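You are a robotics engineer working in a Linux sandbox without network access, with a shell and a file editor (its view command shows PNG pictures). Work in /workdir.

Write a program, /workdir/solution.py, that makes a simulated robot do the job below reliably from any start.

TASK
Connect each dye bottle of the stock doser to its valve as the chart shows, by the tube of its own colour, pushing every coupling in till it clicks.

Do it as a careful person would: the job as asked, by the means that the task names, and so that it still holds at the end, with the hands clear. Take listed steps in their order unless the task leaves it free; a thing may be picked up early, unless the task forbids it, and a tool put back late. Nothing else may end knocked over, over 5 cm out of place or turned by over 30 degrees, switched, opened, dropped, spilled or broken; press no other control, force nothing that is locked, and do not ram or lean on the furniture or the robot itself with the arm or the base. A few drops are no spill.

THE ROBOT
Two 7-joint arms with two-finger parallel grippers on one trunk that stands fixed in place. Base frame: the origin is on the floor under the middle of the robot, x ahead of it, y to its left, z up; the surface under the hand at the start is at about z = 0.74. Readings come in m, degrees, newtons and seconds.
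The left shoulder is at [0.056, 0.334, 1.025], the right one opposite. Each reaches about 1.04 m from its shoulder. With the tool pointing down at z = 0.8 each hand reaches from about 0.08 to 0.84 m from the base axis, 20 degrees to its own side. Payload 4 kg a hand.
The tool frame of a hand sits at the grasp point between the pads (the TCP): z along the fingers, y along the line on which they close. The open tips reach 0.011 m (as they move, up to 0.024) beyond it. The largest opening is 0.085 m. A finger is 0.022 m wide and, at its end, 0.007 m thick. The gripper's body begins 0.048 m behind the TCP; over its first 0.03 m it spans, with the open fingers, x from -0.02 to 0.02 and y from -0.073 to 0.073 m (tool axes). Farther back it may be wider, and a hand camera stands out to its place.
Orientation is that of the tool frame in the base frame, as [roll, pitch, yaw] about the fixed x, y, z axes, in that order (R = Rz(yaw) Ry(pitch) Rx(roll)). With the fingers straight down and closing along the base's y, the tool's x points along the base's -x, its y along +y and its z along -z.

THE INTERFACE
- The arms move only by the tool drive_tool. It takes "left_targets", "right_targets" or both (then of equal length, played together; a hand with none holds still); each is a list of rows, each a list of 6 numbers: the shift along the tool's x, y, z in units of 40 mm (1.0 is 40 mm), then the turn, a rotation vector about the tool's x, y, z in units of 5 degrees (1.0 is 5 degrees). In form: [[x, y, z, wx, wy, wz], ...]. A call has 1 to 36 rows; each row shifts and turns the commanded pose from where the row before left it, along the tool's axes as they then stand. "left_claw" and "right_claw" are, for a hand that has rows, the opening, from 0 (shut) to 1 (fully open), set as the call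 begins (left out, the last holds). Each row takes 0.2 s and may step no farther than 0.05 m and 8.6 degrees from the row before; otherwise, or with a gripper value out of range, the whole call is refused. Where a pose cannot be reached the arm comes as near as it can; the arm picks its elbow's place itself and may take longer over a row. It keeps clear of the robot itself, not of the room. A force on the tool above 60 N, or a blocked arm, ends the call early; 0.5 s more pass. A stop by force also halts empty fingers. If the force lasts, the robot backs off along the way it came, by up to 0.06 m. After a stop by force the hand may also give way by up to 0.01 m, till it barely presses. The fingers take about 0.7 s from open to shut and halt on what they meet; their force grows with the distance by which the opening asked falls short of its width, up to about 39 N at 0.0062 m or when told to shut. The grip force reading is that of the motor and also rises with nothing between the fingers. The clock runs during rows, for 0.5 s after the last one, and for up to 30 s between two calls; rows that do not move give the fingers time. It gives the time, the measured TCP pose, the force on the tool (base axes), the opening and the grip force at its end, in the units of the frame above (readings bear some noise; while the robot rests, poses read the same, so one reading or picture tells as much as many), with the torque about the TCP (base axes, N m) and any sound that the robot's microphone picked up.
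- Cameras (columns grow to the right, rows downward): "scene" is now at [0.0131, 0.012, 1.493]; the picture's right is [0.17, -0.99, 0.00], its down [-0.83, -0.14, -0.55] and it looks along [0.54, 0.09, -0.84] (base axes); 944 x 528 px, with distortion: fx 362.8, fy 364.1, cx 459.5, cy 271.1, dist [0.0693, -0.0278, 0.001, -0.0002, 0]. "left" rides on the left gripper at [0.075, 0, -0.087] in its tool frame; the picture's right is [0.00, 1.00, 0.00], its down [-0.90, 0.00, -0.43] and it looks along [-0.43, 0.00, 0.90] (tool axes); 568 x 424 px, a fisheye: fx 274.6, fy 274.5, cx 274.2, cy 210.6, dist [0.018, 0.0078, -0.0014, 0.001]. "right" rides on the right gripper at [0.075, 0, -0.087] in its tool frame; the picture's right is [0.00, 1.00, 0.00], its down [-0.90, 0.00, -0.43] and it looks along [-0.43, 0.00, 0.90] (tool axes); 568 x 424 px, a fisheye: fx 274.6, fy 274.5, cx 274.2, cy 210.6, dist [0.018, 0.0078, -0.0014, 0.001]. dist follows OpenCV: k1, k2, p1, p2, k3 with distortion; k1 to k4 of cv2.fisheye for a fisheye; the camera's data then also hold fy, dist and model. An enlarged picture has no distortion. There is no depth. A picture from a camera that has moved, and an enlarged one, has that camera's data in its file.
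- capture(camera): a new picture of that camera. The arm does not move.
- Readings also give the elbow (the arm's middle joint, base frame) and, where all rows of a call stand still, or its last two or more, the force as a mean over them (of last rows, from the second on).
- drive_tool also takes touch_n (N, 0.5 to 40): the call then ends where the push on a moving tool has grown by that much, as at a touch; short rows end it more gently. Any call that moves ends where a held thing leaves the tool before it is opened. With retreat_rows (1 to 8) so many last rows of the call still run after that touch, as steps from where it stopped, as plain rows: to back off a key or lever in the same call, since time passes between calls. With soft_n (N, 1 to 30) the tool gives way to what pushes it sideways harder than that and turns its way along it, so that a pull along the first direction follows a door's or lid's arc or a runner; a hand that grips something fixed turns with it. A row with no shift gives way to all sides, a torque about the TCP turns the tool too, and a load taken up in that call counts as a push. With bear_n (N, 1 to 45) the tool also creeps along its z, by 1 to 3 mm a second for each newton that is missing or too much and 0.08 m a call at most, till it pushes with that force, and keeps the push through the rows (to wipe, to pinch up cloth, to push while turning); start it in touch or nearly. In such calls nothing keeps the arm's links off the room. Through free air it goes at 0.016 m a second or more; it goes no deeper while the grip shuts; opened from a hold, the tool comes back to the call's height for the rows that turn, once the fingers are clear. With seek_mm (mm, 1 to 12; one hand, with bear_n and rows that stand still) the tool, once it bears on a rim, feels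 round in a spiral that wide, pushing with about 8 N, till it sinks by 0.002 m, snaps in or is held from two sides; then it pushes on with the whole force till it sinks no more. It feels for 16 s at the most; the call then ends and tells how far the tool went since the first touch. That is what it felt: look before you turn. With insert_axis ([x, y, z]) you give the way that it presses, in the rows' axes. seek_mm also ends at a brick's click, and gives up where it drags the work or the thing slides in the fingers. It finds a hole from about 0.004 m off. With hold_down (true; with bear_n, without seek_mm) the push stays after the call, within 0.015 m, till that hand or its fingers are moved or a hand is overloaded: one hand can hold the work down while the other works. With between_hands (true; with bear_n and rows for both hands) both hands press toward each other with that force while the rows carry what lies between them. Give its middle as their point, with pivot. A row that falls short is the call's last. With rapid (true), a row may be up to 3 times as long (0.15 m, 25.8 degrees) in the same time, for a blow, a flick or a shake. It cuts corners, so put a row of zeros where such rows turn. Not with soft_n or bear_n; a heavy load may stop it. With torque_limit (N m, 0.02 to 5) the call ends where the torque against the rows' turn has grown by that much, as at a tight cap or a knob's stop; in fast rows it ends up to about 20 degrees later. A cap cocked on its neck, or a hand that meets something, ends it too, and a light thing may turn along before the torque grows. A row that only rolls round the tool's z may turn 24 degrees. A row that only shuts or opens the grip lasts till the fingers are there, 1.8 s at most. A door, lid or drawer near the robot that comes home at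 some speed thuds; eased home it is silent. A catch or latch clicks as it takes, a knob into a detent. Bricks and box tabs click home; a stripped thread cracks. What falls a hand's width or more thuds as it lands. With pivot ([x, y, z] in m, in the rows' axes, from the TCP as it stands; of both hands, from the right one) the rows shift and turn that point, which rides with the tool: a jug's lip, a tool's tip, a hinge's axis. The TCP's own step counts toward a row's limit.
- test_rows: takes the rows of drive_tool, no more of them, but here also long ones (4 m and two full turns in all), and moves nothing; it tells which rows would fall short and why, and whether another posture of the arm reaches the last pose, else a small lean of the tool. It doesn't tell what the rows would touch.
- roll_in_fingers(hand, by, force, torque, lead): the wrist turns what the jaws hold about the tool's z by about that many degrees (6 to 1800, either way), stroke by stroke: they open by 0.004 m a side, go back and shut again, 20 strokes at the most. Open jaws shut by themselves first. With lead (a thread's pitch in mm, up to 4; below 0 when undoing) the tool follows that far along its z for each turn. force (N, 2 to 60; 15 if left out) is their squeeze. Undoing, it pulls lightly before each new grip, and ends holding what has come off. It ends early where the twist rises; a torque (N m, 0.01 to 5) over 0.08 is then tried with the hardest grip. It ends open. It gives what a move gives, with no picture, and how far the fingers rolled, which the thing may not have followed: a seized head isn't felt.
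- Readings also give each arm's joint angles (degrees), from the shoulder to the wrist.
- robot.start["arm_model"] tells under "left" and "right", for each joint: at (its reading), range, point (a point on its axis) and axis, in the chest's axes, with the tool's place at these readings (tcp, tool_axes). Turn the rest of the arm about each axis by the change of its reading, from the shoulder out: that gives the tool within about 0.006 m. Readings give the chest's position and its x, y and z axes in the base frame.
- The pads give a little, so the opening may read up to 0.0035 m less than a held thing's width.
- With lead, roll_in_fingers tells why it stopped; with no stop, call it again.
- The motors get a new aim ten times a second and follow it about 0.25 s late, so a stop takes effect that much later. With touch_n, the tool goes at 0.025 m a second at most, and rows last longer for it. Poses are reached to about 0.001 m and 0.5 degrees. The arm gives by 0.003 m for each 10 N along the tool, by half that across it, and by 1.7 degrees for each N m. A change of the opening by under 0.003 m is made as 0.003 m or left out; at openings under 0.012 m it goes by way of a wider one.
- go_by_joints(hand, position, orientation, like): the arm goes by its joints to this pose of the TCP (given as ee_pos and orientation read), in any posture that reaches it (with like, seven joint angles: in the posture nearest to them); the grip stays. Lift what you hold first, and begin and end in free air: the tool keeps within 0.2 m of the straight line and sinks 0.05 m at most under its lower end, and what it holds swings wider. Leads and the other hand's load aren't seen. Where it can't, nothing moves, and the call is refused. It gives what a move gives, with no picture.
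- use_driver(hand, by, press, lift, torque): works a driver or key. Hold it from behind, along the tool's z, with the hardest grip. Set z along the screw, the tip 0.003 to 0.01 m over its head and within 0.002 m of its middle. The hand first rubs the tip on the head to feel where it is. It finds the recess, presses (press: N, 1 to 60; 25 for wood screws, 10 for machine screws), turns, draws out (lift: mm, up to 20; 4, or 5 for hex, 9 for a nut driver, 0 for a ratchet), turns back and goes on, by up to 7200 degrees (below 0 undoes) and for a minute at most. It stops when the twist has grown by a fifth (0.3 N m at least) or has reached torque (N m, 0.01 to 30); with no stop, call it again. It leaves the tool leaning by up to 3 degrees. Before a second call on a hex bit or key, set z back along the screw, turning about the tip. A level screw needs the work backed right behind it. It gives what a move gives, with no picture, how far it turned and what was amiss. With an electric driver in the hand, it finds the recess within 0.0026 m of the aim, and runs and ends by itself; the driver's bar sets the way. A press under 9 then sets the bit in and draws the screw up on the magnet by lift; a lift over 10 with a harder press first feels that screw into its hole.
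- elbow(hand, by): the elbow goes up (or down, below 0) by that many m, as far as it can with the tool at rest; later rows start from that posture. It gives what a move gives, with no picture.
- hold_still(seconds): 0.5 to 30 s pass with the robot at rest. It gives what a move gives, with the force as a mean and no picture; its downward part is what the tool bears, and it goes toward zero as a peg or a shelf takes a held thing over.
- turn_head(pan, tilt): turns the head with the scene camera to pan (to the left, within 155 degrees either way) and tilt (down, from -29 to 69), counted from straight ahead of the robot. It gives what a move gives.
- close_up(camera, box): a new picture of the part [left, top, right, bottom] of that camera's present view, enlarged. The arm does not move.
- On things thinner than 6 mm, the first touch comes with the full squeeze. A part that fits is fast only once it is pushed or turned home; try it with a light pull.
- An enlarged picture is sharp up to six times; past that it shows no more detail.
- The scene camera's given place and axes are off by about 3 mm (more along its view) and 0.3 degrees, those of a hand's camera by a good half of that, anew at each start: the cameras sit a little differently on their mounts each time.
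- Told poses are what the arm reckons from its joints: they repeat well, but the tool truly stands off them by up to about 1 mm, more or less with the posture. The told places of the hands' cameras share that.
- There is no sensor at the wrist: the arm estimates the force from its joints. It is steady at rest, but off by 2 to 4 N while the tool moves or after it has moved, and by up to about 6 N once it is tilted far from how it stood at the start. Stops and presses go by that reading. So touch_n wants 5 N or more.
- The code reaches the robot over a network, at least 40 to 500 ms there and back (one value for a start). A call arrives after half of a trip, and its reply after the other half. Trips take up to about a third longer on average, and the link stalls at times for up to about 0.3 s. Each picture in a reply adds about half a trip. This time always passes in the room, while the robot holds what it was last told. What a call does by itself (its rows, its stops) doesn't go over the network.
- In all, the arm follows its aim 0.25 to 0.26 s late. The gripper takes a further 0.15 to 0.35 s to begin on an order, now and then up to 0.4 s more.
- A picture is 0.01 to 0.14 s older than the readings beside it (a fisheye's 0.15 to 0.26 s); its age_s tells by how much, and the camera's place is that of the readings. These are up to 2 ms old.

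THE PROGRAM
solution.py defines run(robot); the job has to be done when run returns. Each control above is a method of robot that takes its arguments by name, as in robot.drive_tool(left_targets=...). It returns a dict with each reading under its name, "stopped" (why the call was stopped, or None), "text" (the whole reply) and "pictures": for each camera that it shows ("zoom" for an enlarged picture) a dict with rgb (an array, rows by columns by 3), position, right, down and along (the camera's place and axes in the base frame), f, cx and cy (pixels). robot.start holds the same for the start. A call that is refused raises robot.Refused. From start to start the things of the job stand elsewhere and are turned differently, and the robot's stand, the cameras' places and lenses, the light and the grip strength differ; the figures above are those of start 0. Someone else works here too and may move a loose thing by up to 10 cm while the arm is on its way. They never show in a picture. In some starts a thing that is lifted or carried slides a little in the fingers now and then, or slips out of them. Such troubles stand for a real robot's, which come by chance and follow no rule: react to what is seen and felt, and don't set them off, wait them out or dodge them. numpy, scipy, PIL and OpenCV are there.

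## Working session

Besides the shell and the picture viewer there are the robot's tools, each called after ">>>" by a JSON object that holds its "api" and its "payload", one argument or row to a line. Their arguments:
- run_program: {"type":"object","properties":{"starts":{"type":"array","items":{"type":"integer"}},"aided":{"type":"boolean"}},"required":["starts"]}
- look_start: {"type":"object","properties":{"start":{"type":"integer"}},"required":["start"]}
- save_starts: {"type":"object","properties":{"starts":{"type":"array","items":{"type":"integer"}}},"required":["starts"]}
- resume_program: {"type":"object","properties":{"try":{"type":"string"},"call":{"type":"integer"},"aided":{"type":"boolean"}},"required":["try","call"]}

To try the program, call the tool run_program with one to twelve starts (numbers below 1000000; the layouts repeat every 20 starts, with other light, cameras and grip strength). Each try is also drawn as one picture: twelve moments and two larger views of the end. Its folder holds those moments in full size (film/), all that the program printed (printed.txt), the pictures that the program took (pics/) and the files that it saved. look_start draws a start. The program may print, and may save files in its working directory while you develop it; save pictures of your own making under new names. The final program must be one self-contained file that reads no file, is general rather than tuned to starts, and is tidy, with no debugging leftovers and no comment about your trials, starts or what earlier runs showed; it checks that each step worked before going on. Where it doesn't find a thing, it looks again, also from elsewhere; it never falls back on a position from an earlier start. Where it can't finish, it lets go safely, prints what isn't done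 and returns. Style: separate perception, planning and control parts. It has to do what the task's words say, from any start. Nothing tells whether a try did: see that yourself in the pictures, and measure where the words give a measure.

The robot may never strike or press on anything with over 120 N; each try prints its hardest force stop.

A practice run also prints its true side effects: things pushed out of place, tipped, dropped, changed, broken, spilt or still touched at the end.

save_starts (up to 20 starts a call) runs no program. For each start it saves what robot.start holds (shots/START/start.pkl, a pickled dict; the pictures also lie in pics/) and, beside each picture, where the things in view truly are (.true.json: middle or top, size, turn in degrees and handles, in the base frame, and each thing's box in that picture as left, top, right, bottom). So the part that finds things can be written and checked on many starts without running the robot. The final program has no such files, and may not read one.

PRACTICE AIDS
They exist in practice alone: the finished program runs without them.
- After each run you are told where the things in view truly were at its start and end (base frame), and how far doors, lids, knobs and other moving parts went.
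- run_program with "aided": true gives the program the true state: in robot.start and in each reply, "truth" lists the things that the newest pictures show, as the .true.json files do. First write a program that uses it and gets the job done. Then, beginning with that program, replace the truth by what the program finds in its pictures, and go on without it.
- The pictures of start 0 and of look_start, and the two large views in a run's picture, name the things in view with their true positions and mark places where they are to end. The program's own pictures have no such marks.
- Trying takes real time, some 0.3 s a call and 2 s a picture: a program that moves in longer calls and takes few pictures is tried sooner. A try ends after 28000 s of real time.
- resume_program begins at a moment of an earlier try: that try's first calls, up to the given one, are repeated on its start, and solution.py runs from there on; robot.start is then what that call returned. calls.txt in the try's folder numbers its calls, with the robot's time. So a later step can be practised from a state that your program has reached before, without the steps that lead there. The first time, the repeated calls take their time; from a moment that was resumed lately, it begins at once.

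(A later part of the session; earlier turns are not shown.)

>>> {"api": "run_program", "payload": {
  "starts": [49,63,55,75,80,96,97,66,68,85,92,93],
  "aided": true
}}

```text
start 49: the program ran to its end; ended at 1028 s after 458 calls; force stops 0; side effects: none; picture: runs/026_start49/film.png
truly, at the start (base frame, m): red dosing tube middle [0.376, -0.032, 0.745]; red coupling middle [0.302, 0.115, 0.748], turned 27.0 degrees; red coupling middle [0.348, 0.12, 0.748], turned 5.0 degrees; yellow dosing tube middle [0.403, -0.061, 0.746]; yellow coupling middle [0.379, -0.218, 0.748], turned 136.0 degrees; yellow coupling middle [0.334, -0.204, 0.748], turned 134.0 degrees; blue dosing tube middle [0.429, -0.045, 0.746]; blue coupling middle [0.417, 0.114, 0.748], turned -123.0 degrees; blue coupling middle [0.443, 0.111, 0.748], turned -172.0 degrees; black dosing tube middle [0.446, -0.032, 0.744]; black coupling middle [0.49, -0.185, 0.748], turned -83.0 degrees; black coupling middle [0.454, -0.191, 0.748], turned 134.0 degrees; stock doser middle [0.65, -0.103, 0.812], turned -82.0 degrees
truly, at the end (base frame, m): red dosing tube middle [0.525, -0.088, 0.774]; red coupling middle [0.612, -0.268, 0.773], turned -85.0 degrees; red coupling middle [0.57, 0.1, 0.773], turned -83.0 degrees; yellow dosing tube middle [0.513, -0.086, 0.766]; yellow coupling middle [0.601, -0.173, 0.773], turned 93.0 degrees; yellow coupling middle [0.576, 0.048, 0.773], turned 93.0 degrees; blue dosing tube middle [0.521, -0.152, 0.768]; blue coupling middle [0.617, -0.316, 0.773], turned 97.0 degrees; blue coupling middle [0.582, -0.003, 0.773], turned 95.0 degrees; black dosing tube middle [0.474, -0.132, 0.757]; black coupling middle [0.606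, -0.221, 0.773], turned 86.0 degrees; black coupling middle [0.588, -0.055, 0.773], turned 94.0 degrees
All four tubes are connected.

start 63: the program ran to its end; ended at 863 s after 412 calls; force stops 0; side effects: none; picture: runs/026_start63/film.png
truly, at the start (base frame, m): red dosing tube middle [0.433, 0.063, 0.743]; red coupling middle [0.416, 0.221, 0.748], turned 67.0 degrees; red coupling middle [0.45, 0.221, 0.748], turned 60.0 degrees; yellow dosing tube middle [0.525, 0.064, 0.745]; yellow coupling middle [0.5, -0.09, 0.748], turned 163.0 degrees; yellow coupling middle [0.47, -0.088, 0.748], turned 130.0 degrees; blue dosing tube middle [0.513, 0.072, 0.745]; blue coupling middle [0.493, 0.226, 0.748], turned 2.0 degrees; blue coupling middle [0.512, 0.231, 0.748], turned -7.0 degrees; black dosing tube middle [0.562, 0.085, 0.744]; black coupling middle [0.585, -0.072, 0.748], turned -107.0 degrees; black coupling middle [0.554, -0.074, 0.748], turned 126.0 degrees; stock doser middle [0.753, -0.055, 0.812], turned -95.0 degrees
truly, at the end (base frame, m): red dosing tube middle [0.573, -0.016, 0.762]; red coupling middle [0.709, 0.159, 0.773], turned -106.0 degrees; red coupling middle [0.675, -0.21, 0.773], turned 85.0 degrees; yellow dosing tube middle [0.562, -0.019, 0.757]; yellow coupling middle [0.685, -0.115, 0.773], turned -89.0 degrees; yellow coupling middle [0.704, 0.107, 0.773], turned 85.0 degrees; blue dosing tube middle [0.586, -0.088, 0.76]; blue coupling middle [0.672, -0.258, 0.773], turned -95.0 degrees; blue coupling middle [0.7, 0.056, 0.773], turned -95.0 degrees; black dosing tube middle [0.541, -0.05, 0.751]; black coupling middle [0.695, 0.004, 0.773], turned 83.0 degrees; black coupling middle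 [0.681, -0.162, 0.773], turned 79.0 degrees
All four tubes are connected.

start 55: the program ran to its end; ended at 903 s after 415 calls; force stops 0; side effects: none; picture: runs/026_start55/film.png
truly, at the start (base frame, m): red dosing tube middle [0.379, -0.05, 0.743]; red coupling middle [0.365, 0.12, 0.748], turned -146.0 degrees; red coupling middle [0.441, 0.089, 0.748], turned 159.0 degrees; yellow dosing tube middle [0.387, -0.057, 0.746]; yellow coupling middle [0.447, -0.206, 0.748], turned 179.0 degrees; yellow coupling middle [0.405, -0.214, 0.748], turned 168.0 degrees; blue dosing tube middle [0.551, -0.031, 0.745]; blue coupling middle [0.618, 0.103, 0.748], turned -125.0 degrees; blue coupling middle [0.591, 0.125, 0.749], turned 24.0 degrees; black dosing tube middle [0.518, -0.019, 0.743]; black coupling middle [0.535, -0.177, 0.748], turned -65.0 degrees; black coupling middle [0.501, -0.177, 0.748], turned -132.0 degrees
truly, at the end (base frame, m): red dosing tube middle [0.541, -0.084, 0.766]; red coupling middle [0.668, -0.262, 0.773], turned 94.0 degrees; red coupling middle [0.648, 0.108, 0.773], turned 93.0 degrees; yellow dosing tube middle [0.556, -0.101, 0.764]; yellow coupling middle [0.663, -0.167, 0.773], turned -84.0 degrees; yellow coupling middle [0.65, 0.056, 0.773], turned 93.0 degrees; blue dosing tube middle [0.562, -0.145, 0.773]; blue coupling middle [0.652, 0.004, 0.773], turned 94.0 degrees; blue coupling middle [0.67, -0.31, 0.773], turned 91.0 degrees; black dosing tube middle [0.542, -0.129, 0.757]; black coupling middle [0.665, -0.214, 0.773], turned -69.0 degrees; black coupling middle [0.656, -0.048, 0.773], turned -83.0 degrees
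All four tubes are connected.

start 75: the program ran to its end; ended at 1929 s after 841 calls; force stops 0; side effects: none; picture: runs/026_start75/film.png
truly, at the start (base frame, m): red dosing tube middle [0.378, -0.05, 0.743]; red coupling middle [0.365, 0.12, 0.748], turned -146.0 degrees; red coupling middle [0.441, 0.089, 0.748], turned 159.0 degrees; yellow dosing tube middle [0.387, -0.057, 0.746]; yellow coupling middle [0.446, -0.206, 0.748], turned 178.0 degrees; yellow coupling middle [0.405, -0.214, 0.748], turned 168.0 degrees; blue dosing tube middle [0.551, -0.032, 0.745]; blue coupling middle [0.618, 0.102, 0.748], turned -125.0 degrees; blue coupling middle [0.591, 0.125, 0.749], turned 24.0 degrees; black dosing tube middle [0.518, -0.019, 0.743]; black coupling middle [0.535, -0.177, 0.748], turned -65.0 degrees; black coupling middle [0.501, -0.177, 0.748], turned -132.0 degrees; stock doser middle [0.719, -0.099, 0.812], turned -86.0 degrees
truly, at the end (base frame, m): red dosing tube middle [0.555, -0.188, 0.765]; red coupling middle [0.661, -0.263, 0.773], turned 93.0 degrees; red coupling middle [0.644, -0.041, 0.748], turned -174.0 degrees; yellow dosing tube middle [0.538, -0.103, 0.763]; yellow coupling middle [0.657, -0.167, 0.773], turned -80.0 degrees; yellow coupling middle [0.644, 0.056, 0.773], turned 93.0 degrees; blue dosing tube middle [0.541, -0.151, 0.768]; blue coupling middle [0.647, 0.004, 0.773], turned 92.0 degrees; blue coupling middle [0.664, -0.311, 0.773], turned 91.0 degrees; black dosing tube middle [0.529, -0.152, 0.76]; black coupling middle [0.66, -0.215, 0.773], turned 75.0 degrees; black coupling middle [0.65, -0.048, 0.773], turned 12.0 degrees
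Not done: the red tube at its bottle.

start 80: the program ran to its end; ended at 699 s after 344 calls; force stops 0; side effects: none; picture: runs/026_start80/film.png
truly, at the start (base frame, m): red dosing tube middle [0.332, 0.046, 0.743]; red coupling middle [0.301, 0.202, 0.748], turned 80.0 degrees; red coupling middle [0.335, 0.205, 0.748], turned 77.0 degrees; yellow dosing tube middle [0.409, 0.043, 0.744]; yellow coupling middle [0.414, -0.119, 0.748], turned 45.0 degrees; yellow coupling middle [0.365, -0.109, 0.748], turned -22.0 degrees; blue dosing tube middle [0.418, 0.063, 0.746]; blue coupling middle [0.382, 0.219, 0.748], turned -25.0 degrees; blue coupling middle [0.44, 0.222, 0.748], turned -29.0 degrees; black dosing tube middle [0.483, 0.082, 0.743]; black coupling middle [0.485, -0.078, 0.748], turned -17.0 degrees; black coupling middle [0.451, -0.072, 0.748], turned -136.0 degrees; stock doser middle [0.666, -0.004, 0.812], turned -96.0 degrees
truly, at the end (base frame, m): red dosing tube middle [0.501, 0.036, 0.789]; red coupling middle [0.626, 0.212, 0.773], turned -95.0 degrees; red coupling middle [0.585, -0.156, 0.773], turned -104.0 degrees; yellow dosing tube middle [0.504, 0.047, 0.766]; yellow coupling middle [0.596, -0.061, 0.773], turned 78.0 degrees; yellow coupling middle [0.62, 0.16, 0.773], turned -54.0 degrees; blue dosing tube middle [0.503, -0.024, 0.765]; blue coupling middle [0.579, -0.204, 0.773], turned 84.0 degrees; blue coupling middle [0.615, 0.109, 0.773], turned 83.0 degrees; black dosing tube middle [0.489, 0.001, 0.762]; black coupling middle [0.59, -0.109, 0.773], turned 83.0 degrees; black coupling middle [0.608, 0.057, 0.773], turned 81.0 degrees
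All four tubes are connected.

start 96: the program ran to its end; ended at 745 s after 373 calls; force stops 0; side effects: none; picture: runs/026_start96/film.png
truly, at the start (base frame, m): red dosing tube middle [0.371, -0.1, 0.743]; red coupling middle [0.346, 0.056, 0.748], turned 79.0 degrees; red coupling middle [0.38, 0.058, 0.748], turned 75.0 degrees; yellow dosing tube middle [0.422, -0.1, 0.743]; yellow coupling middle [0.458, -0.254, 0.748], turned -7.0 degrees; yellow coupling middle [0.425, -0.259, 0.748], turned -71.0 degrees; blue dosing tube middle [0.473, -0.087, 0.743]; blue coupling middle [0.456, 0.071, 0.748], turned 125.0 degrees; blue coupling middle [0.49, 0.071, 0.748], turned 91.0 degrees; black dosing tube middle [0.502, -0.093, 0.744]; black coupling middle [0.545, -0.249, 0.749], turned -131.0 degrees; black coupling middle [0.522, -0.245, 0.748], turned 104.0 degrees; stock doser middle [0.703, -0.172, 0.812], turned -81.0 degrees
truly, at the end (base frame, m): red dosing tube middle [0.59, -0.134, 0.775]; red coupling middle [0.608, 0.026, 0.773], turned -76.0 degrees; red coupling middle [0.664, -0.341, 0.773], turned 98.0 degrees; yellow dosing tube middle [0.517, -0.147, 0.759]; yellow coupling middle [0.65, -0.246, 0.773], turned -73.0 degrees; yellow coupling middle [0.616, -0.026, 0.773], turned 95.0 degrees; blue dosing tube middle [0.534, -0.245, 0.762]; blue coupling middle [0.672, -0.388, 0.773], turned -72.0 degrees; blue coupling middle [0.623, -0.077, 0.773], turned -65.0 degrees; black dosing tube middle [0.512, -0.223, 0.754]; black coupling middle [0.658, -0.293, 0.773], turned 14.0 degrees; black coupling middle [0.632, -0.128, 0.773], turned 84.0 degrees
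All four tubes are connected.

start 97: the program ran to its end; ended at 754 s after 382 calls; force stops 0; side effects: none; picture: runs/026_start97/film.png
truly, at the start (base frame, m): red dosing tube middle [0.382, 0.012, 0.743]; red coupling middle [0.368, 0.168, 0.748], turned 18.0 degrees; red coupling middle [0.4, 0.171, 0.748], turned 86.0 degrees; yellow dosing tube middle [0.296, -0.055, 0.727]; yellow coupling middle [0.439, 0.008, 0.748], turned -129.0 degrees; yellow coupling middle [0.454, -0.063, 0.752], turned -109.0 degrees; blue dosing tube middle [0.474, 0.013, 0.743]; blue coupling middle [0.456, 0.171, 0.749], turned 76.0 degrees; blue coupling middle [0.49, 0.171, 0.748], turned 62.0 degrees; black dosing tube middle [0.534, 0.005, 0.743]; black coupling middle [0.538, -0.154, 0.748], turned -56.0 degrees; black coupling middle [0.504, -0.151, 0.748], turned -126.0 degrees; stock doser middle [0.697, -0.092, 0.812], turned -88.0 degrees
truly, at the end (base frame, m): red dosing tube middle [0.543, -0.074, 0.77]; red coupling middle [0.626, 0.115, 0.773], turned 82.0 degrees; red coupling middle [0.641, -0.255, 0.773], turned 95.0 degrees; yellow dosing tube middle [0.493, -0.077, 0.764]; yellow coupling middle [0.628, 0.063, 0.773], turned 92.0 degrees; yellow coupling middle [0.636, -0.16, 0.773], turned -78.0 degrees; blue dosing tube middle [0.505, -0.148, 0.765]; blue coupling middle [0.643, -0.304, 0.773], turned 97.0 degrees; blue coupling middle [0.63, 0.011, 0.773], turned 91.0 degrees; black dosing tube middle [0.501, -0.126, 0.754]; black coupling middle [0.639, -0.208, 0.773], turned 86.0 degrees; black coupling middle [0.632, -0.041, 0.773], turned -73.0 degrees
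All four tubes are connected.

start 66: the program ran to its end; ended at 661 s after 344 calls; force stops 0; side effects: none; picture: runs/026_start66/film.png
truly, at the start (base frame, m): red dosing tube middle [0.32, -0.035, 0.745]; red coupling middle [0.303, 0.129, 0.748], turned -162.0 degrees; red coupling middle [0.353, 0.115, 0.748], turned 180.0 degrees; yellow dosing tube middle [0.314, -0.049, 0.745]; yellow coupling middle [0.389, -0.189, 0.748], turned 100.0 degrees; yellow coupling middle [0.35, -0.204, 0.748], turned 134.0 degrees; blue dosing tube middle [0.423, -0.037, 0.743]; blue coupling middle [0.406, 0.121, 0.748], turned 128.0 degrees; blue coupling middle [0.44, 0.121, 0.748], turned 64.0 degrees; black dosing tube middle [0.47, -0.031, 0.743]; black coupling middle [0.494, -0.188, 0.748], turned -48.0 degrees; black coupling middle [0.46, -0.189, 0.748], turned -120.0 degrees; stock doser middle [0.654, -0.104, 0.812], turned -90.0 degrees
truly, at the end (base frame, m): red dosing tube middle [0.498, -0.087, 0.767]; red coupling middle [0.593, 0.106, 0.773], turned 93.0 degrees; red coupling middle [0.59, -0.265, 0.773], turned 92.0 degrees; yellow dosing tube middle [0.515, -0.009, 0.76]; yellow coupling middle [0.591, -0.169, 0.773], turned 85.0 degrees; yellow coupling middle [0.592, 0.054, 0.773], turned 89.0 degrees; blue dosing tube middle [0.497, -0.185, 0.761]; blue coupling middle [0.589, -0.313, 0.773], turned 97.0 degrees; blue coupling middle [0.591, 0.002, 0.773], turned 87.0 degrees; black dosing tube middle [0.475, -0.09, 0.758]; black coupling middle [0.59, -0.217, 0.773], turned 88.0 degrees; black coupling middle [0.592, -0.05, 0.773], turned 88.0 degrees
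All four tubes are connected.

start 68: the program ran to its end; ended at 810 s after 363 calls; force stops 0; side effects: none; picture: runs/026_start68/film.png
truly, at the start (base frame, m): red dosing tube middle [0.334, 0.069, 0.745]; red coupling middle [0.324, 0.227, 0.748], turned 179.0 degrees; red coupling middle [0.351, 0.226, 0.748], turned 177.0 degrees; yellow dosing tube middle [0.288, 0.04, 0.742]; yellow coupling middle [0.378, -0.089, 0.748], turned 34.0 degrees; yellow coupling middle [0.345, -0.111, 0.748], turned 26.0 degrees; blue dosing tube middle [0.423, 0.063, 0.743]; blue coupling middle [0.406, 0.221, 0.748], turned 128.0 degrees; blue coupling middle [0.44, 0.221, 0.748], turned 64.0 degrees; black dosing tube middle [0.487, 0.05, 0.743]; black coupling middle [0.477, -0.109, 0.748], turned -61.0 degrees; black coupling middle [0.443, -0.103, 0.748], turned -132.0 degrees; stock doser middle [0.658, -0.056, 0.812], turned -75.0 degrees
truly, at the end (base frame, m): red dosing tube middle [0.526, -0.066, 0.779]; red coupling middle [0.543, 0.13, 0.773], turned 106.0 degrees; red coupling middle [0.639, -0.227, 0.773], turned -76.0 degrees; yellow dosing tube middle [0.507, -0.048, 0.767]; yellow coupling middle [0.614, -0.135, 0.773], turned 104.0 degrees; yellow coupling middle [0.557, 0.08, 0.773], turned 102.0 degrees; blue dosing tube middle [0.527, -0.117, 0.772]; blue coupling middle [0.651, -0.274, 0.773], turned -79.0 degrees; blue coupling middle [0.57, 0.03, 0.773], turned 102.0 degrees; black dosing tube middle [0.472, -0.162, 0.757]; black coupling middle [0.583, -0.02, 0.773], turned 92.0 degrees; black coupling middle [0.626, -0.181, 0.773], turned -58.0 degrees
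All four tubes are connected.

start 85: the program ran to its end; ended at 1031 s after 505 calls; force stops 0; side effects: none; picture: runs/026_start85/film.png
truly, at the start (base frame, m): red dosing tube middle [0.272, 0.039, 0.743]; red coupling middle [0.249, 0.196, 0.748], turned 79.0 degrees; red coupling middle [0.283, 0.198, 0.748], turned 73.0 degrees; yellow dosing tube middle [0.346, 0.097, 0.743]; yellow coupling middle [0.355, -0.061, 0.748], turned 109.0 degrees; yellow coupling middle [0.321, -0.06, 0.748], turned -100.0 degrees; blue dosing tube middle [0.373, 0.113, 0.743]; blue coupling middle [0.356, 0.271, 0.748], turned -122.0 degrees; blue coupling middle [0.39, 0.271, 0.748], turned 65.0 degrees; black dosing tube middle [0.404, 0.105, 0.743]; black coupling middle [0.427, -0.052, 0.748], turned -56.0 degrees; black coupling middle [0.393, -0.053, 0.748], turned 26.0 degrees; stock doser middle [0.564, 0.069, 0.812], turned -92.0 degrees
truly, at the end (base frame, m): red dosing tube middle [0.423, 0.318, 0.654]; red coupling middle [0.508, 0.282, 0.773], turned 72.0 degrees; yellow dosing tube middle [0.397, 0.089, 0.761]; yellow coupling middle [0.499, 0.007, 0.773], turned -81.0 degrees; yellow coupling middle [0.507, 0.229, 0.773], turned -87.0 degrees; blue dosing tube middle [0.399, 0.024, 0.76]; blue coupling middle [0.493, -0.137, 0.773], turned -94.0 degrees; blue coupling middle [0.505, 0.177, 0.773], turned 84.0 degrees; black dosing tube middle [0.367, 0.052, 0.755]; black coupling middle [0.497, -0.041, 0.773], turned 75.0 degrees; black coupling middle [0.503, 0.126, 0.773], turned 80.0 degrees
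Not done: the red tube at its valve.

start 92: the program ran to its end; ended at 719 s after 356 calls; force stops 0; side effects: none; picture: runs/026_start92/film.png
truly, at the start (base frame, m): red dosing tube middle [0.367, 0.072, 0.743]; red coupling middle [0.355, 0.23, 0.748], turned 59.0 degrees; red coupling middle [0.389, 0.228, 0.748], turned 24.0 degrees; yellow dosing tube middle [0.434, 0.038, 0.743]; yellow coupling middle [0.476, -0.104, 0.748], turned -173.0 degrees; yellow coupling middle [0.429, -0.13, 0.749], turned -77.0 degrees; blue dosing tube middle [0.473, 0.062, 0.745]; blue coupling middle [0.455, 0.219, 0.748], turned -108.0 degrees; blue coupling middle [0.49, 0.221, 0.748], turned 155.0 degrees; black dosing tube middle [0.527, 0.06, 0.743]; black coupling middle [0.541, -0.098, 0.748], turned -54.0 degrees; black coupling middle [0.507, -0.097, 0.748], turned -121.0 degrees; stock doser middle [0.69, -0.011, 0.812], turned -97.0 degrees
truly, at the end (base frame, m): red dosing tube middle [0.542, 0.021, 0.758]; red coupling middle [0.607, -0.162, 0.773], turned -109.0 degrees; red coupling middle [0.654, 0.205, 0.773], turned 80.0 degrees; yellow dosing tube middle [0.519, 0.013, 0.761]; yellow coupling middle [0.62, -0.067, 0.773], turned 46.0 degrees; yellow coupling middle [0.647, 0.154, 0.773], turned -94.0 degrees; blue dosing tube middle [0.522, -0.042, 0.767]; blue coupling middle [0.602, -0.21, 0.773], turned 86.0 degrees; blue coupling middle [0.641, 0.102, 0.773], turned 84.0 degrees; black dosing tube middle [0.532, -0.053, 0.759]; black coupling middle [0.614, -0.115, 0.773], turned 75.0 degrees; black coupling middle [0.634, 0.051, 0.773], turned 83.0 degrees
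All four tubes are connected.

start 93: the program ran to its end; ended at 1022 s after 529 calls; force stops 0; side effects: none; picture: runs/026_start93/film.png
truly, at the start (base frame, m): red dosing tube middle [0.332, -0.029, 0.743]; red coupling middle [0.31, 0.127, 0.748], turned 55.0 degrees; red coupling middle [0.341, 0.129, 0.748], turned 11.0 degrees; yellow dosing tube middle [0.363, -0.041, 0.745]; yellow coupling middle [0.374, -0.201, 0.748], turned -176.0 degrees; yellow coupling middle [0.338, -0.195, 0.748], turned 179.0 degrees; blue dosing tube middle [0.424, -0.038, 0.743]; blue coupling middle [0.404, 0.119, 0.748], turned 135.0 degrees; blue coupling middle [0.44, 0.121, 0.748], turned 113.0 degrees; black dosing tube middle [0.519, -0.059, 0.743]; black coupling middle [0.488, -0.214, 0.748], turned -65.0 degrees; black coupling middle [0.456, -0.204, 0.748], turned -143.0 degrees; stock doser middle [0.637, -0.087, 0.812], turned -101.0 degrees
truly, at the end (base frame, m): red dosing tube middle [0.531, 0.2, 0.581]; red coupling middle [0.61, 0.131, 0.773], turned -101.0 degrees; yellow dosing tube middle [0.46, -0.02, 0.756]; yellow coupling middle [0.563, -0.139, 0.773], turned -99.0 degrees; yellow coupling middle [0.605, 0.079, 0.773], turned -97.0 degrees; blue dosing tube middle [0.467, -0.117, 0.759]; blue coupling middle [0.536, -0.281, 0.773], turned 82.0 degrees; blue coupling middle [0.595, 0.028, 0.773], turned 76.0 degrees; black dosing tube middle [0.448, -0.064, 0.755]; black coupling middle [0.554, -0.187, 0.773], turned -100.0 degrees; black coupling middle [0.585, -0.023, 0.773], turned 53.0 degrees
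Not done: the red tube at its valve.
```

```bash
cd /workdir; ls; wc -l src/*.py; python dev/brief.py '026_*'
```

```text
__pycache__
dev
pics
runs
shots
sim
solution.py
src
start0
view
  157 src/a_head.py
  307 src/b_see.py
  374 src/c_see.py
   41 src/d_see.py
  384 src/e_plan.py
  169 src/f_ctl.py
  398 src/g_job.py
 1830 total
== 026_start49 t=1027 | 1#17 blaV r-82 p23 | 2#60 blaB r-67 p24 | 3#104 yelV r-106 p24 | 4#148 yelB r-113 p25 | 5#192 bluB l91 p25 | 6#242 bluV r-263 p16 | 7#290 redV l98(via) laid | 8#319 redV l112(via) laid | 9#342 redV r88 p26 | 10#386 redB r-200 DOSER5 p23NOCLICK | #434 HOLD p28
    All four tubes are connected.
== 026_start55 t=902 | 1#17 blaV r-90 p23 | 2#57 blaB r-90 p24 | 3#97 clearblu l57 tube2.5 laid | 4#120 yelV r-74 p18 | 5#158 yelB r-88 SEEK p26 | 6#197 bluB l71 pin1.9 laid | 7#220 bluB l68 p27 | 8#267 bluV r-266 p25 | 9#310 redV r-6 SEEK p18 | 10#346 redB l74 pin3.1 laid | 11#369 redB l79 p22
    All four tubes are connected.
== 026_start63 t=862 | 1#17 blaB r-86 body1.1 p26 | 2#58 blaV r-86 p25 | 3#99 yelV r-83 tube2.4 laid | 4#122 yelV r-64 p26 | 5#165 yelB l292~ p26 | 6#213 bluB l102 tube2.1 laid | 7#236 bluB l98 p25 | 8#282 bluV r80~ body1.4 p24 | 9#324 redV r82~ body1.4 p28 | 10#368 redB l98 p25
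    All four tubes are connected.
== 026_start66 t=660 | 1#17 blaV r-87 p27 | 2#59 blaB r-86 p15 | 3#98 yelV r-66 p18 | 4#138 yelB r-94 p18 | 5#178 bluB l91 p25 | 6#218 bluV r75 p17 | 7#258 redV r-272 p23 | 8#303 redB l117 p24
    All four tubes are connected.
== 026_start68 t=809 | 1#17 blaB r-100 p23 | 2#61 blaV r-92 p26 | 3#105 yelV r-62 p25 | 4#144 yelB r-82 p23 | 5#190 bluB l85 SEEK p18 | 6#228 bluV r57 p23 | 7#272 redV r-254 p18 | 8#317 redB r-149 p26
    All four tubes are connected.
== 026_start75 t=1908 | 1#16 blaV r-89 p22 | 2#56 blaB r-92 p18 | 3#95 clearblu l58 tube2.3 laid | 4#118 yelV r-73 p21 | 5#156 yelB r-88 p21 | 6#195 bluB l70 pin1.6 laid | 7#218 bluB l69 p24 | 8#263 bluV r-266 p18 | 9#304 redV r-5 p19 | 10#346 redB r56~ !there is no room for at red tube | 11#363 redB r56~ !there is no room for at red tube | 12#378 drawred r42 !there is no room for at red tube | 13#395 redB r56~ !there is no room for at red tube | 14#412 redB r56~ !there is no room for at red tube | 15#427 fetchred r-25 !there is no room for at red tube | 16#442 drawred r41 !there is no room for at red tube | 17#459 redB r56~ tube6.7 !right arm was stopped: stopped i !right arm was stopped: stopped i !right arm was stopped: stopped i | 18#484 redB r53~ tube6.5 !right arm was stopped: stopped i !right arm was stopped: stopped i !right arm was stopped: stopped i <s19: 7+0> | 19#517 fetchred r-52 tube2.9 !right arm was stopped: stopped i !right arm was stopped: stopped i laid <s20: 6+1> | 20#550 redV r-16 !there is no room for at red tube <s21: 6+1> | 21#573 redV r-16 !there is no room for at red tube <s22: 6+1> | 22#596 drawred r-52 tube2.1 !right arm was stopped: stopped i !right arm was stopped: stopped i laid <s23: 6+1> | 23#630 redV r4 tube5.0 !right arm was stopped: stopped i !right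 arm was stopped: stopped i !right arm was stopped: stopped i <s24: 6+1> | 24#663 redV r-14 tube6.5 laid <s25: 6+1> | 25#694 redV r-44 p19 <s26: 7+0> | 26#740 fetchred r-48 tube2.1 !right arm was stopped: stopped i !right arm was stopped: stopped i !right arm was stopped: stopped i <s27: 7+0> | 27#773 fetchred r-48 tube2.1 laid <s28: 7+0> | 28#808 fetchred r-59 tube2.1 !right arm was stopped: stopped i !right arm was stopped: stopped i laid <s29: 7+0>
    Not done: the red tube at its bottle.
== 026_start80 t=698 | 1#17 blaV r-88 body1.1 p21 | 2#56 blaB r-84 p22 | 3#96 yelV r-92 p25 | 4#136 yelB l-92 p26 | 5#177 bluB l100 p24 | 6#217 bluV l100 p25 | 7#259 redV r-265 p23 | 8#304 redB l106 p25
    All four tubes are connected.
== 026_start85 t=1012 | 1#17 blaV r-87 p22 | 2#58 blaB l-77 p19 | 3#97 yelV r-94 p23 | 4#138 yelB l-88 p25 | 5#179 bluB l89 p26 | 6#220 bluV l89 p17 | 7#259 redB l94 pin2.0 laid | 8#282 redB l93 p21 <s9: 7+0> | 9#335 fetchred r9 tube2.1 !there is no place to lay red tub !there is no place to lay red tub !there is no place to lay red tub <s10: 7+0> | 10#371 fetchred r6 tube2.1 !there is no place to lay red tub !there is no place to lay red tub !there is no place to lay red tub <s11: 7+0> | 11#405 fetchred l6 tube2.1 laid <s12: 7+0> | 12#436 fetchred l-17 tube2.1 laid <s13: 7+0> | 13#470 fetchred l292 tube2.1 laid <s14: 7+0>
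    Not done: the red tube at its valve.
== 026_start92 t=718 | 1#16 blaV r-90 p25 | 2#60 blaB r-84 p25 | 3#103 yelV r-92 p23 | 4#146 yelB l-79~ p24 | 5#188 bluB l84 p23 | 6#232 bluV r-272~ p16 | 7#275 redB l86 p24 | 8#316 redV l112 p23
    All four tubes are connected.
== 026_start93 t=1004 | 1#16 blaV r-106 body1.3 p23 | 2#59 blaB r-83 p26 | 3#101 yelV r-88 p23 | 4#143 yelB r-92 p26 | 5#186 bluB l82 p21 | 6#230 bluV r-267 p26 | 7#275 redB l88 body1.4 p24 <s8: 7+0> | 8#325 fetchred r-13~ tube2.5 !did not shut cleanly on red tube !did not shut cleanly on red tube <s9: 7+0> | 9#353 fetchred l-28 tube2.1 laid <s10: 7+0> | 10#385 fetchred l-32 tube4.1 !left arm was stopped: stopped in !left arm was stopped: stopped in !left arm was stopped: stopped in <s11: 7+0> | 11#418 fetchred l-25 tube2.1 laid <s12: 6+1> | 12#450 redB l239 SEEK p19 <s13: 7+0> | 13#497 fetchred l-23 tube2.1 !left arm was stopped: stopped in !left arm was stopped: stopped in !left arm was stopped: stopped in <s14: 7+0>
    Not done: the red tube at its valve.
== 026_start96 t=745 | 1#17 blaV r-80 pin2.1 laid | 2#40 blaV r-81 pin1.5 laid | 3#63 blaV r-80 SEEK p19 | 4#98 blaB r-74 p18 | 5#135 yelV r-77 body1.0 SEEK p17 | 6#171 yelB r-86 p24 | 7#215 bluB l90 p16 | 8#254 bluV r78 p22 | 9#291 redV r-268 SEEK p19 | 10#332 redB r-253 p20
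    All four tubes are connected.
== 026_start97 t=753 | 1#17 blaV r-91 p25 | 2#61 blaB r-91 p25 | 3#104 yelV r-5 p15 | 4#143 yelB l51 body1.2 p24 | 5#184 bluB l89 p24 | 6#229 bluV r-274 p24 | 7#274 redV r-271 p17 | 8#316 redB l74 pin1.9 laid | 9#340 redB l84 p24
    All four tubes are connected.
```

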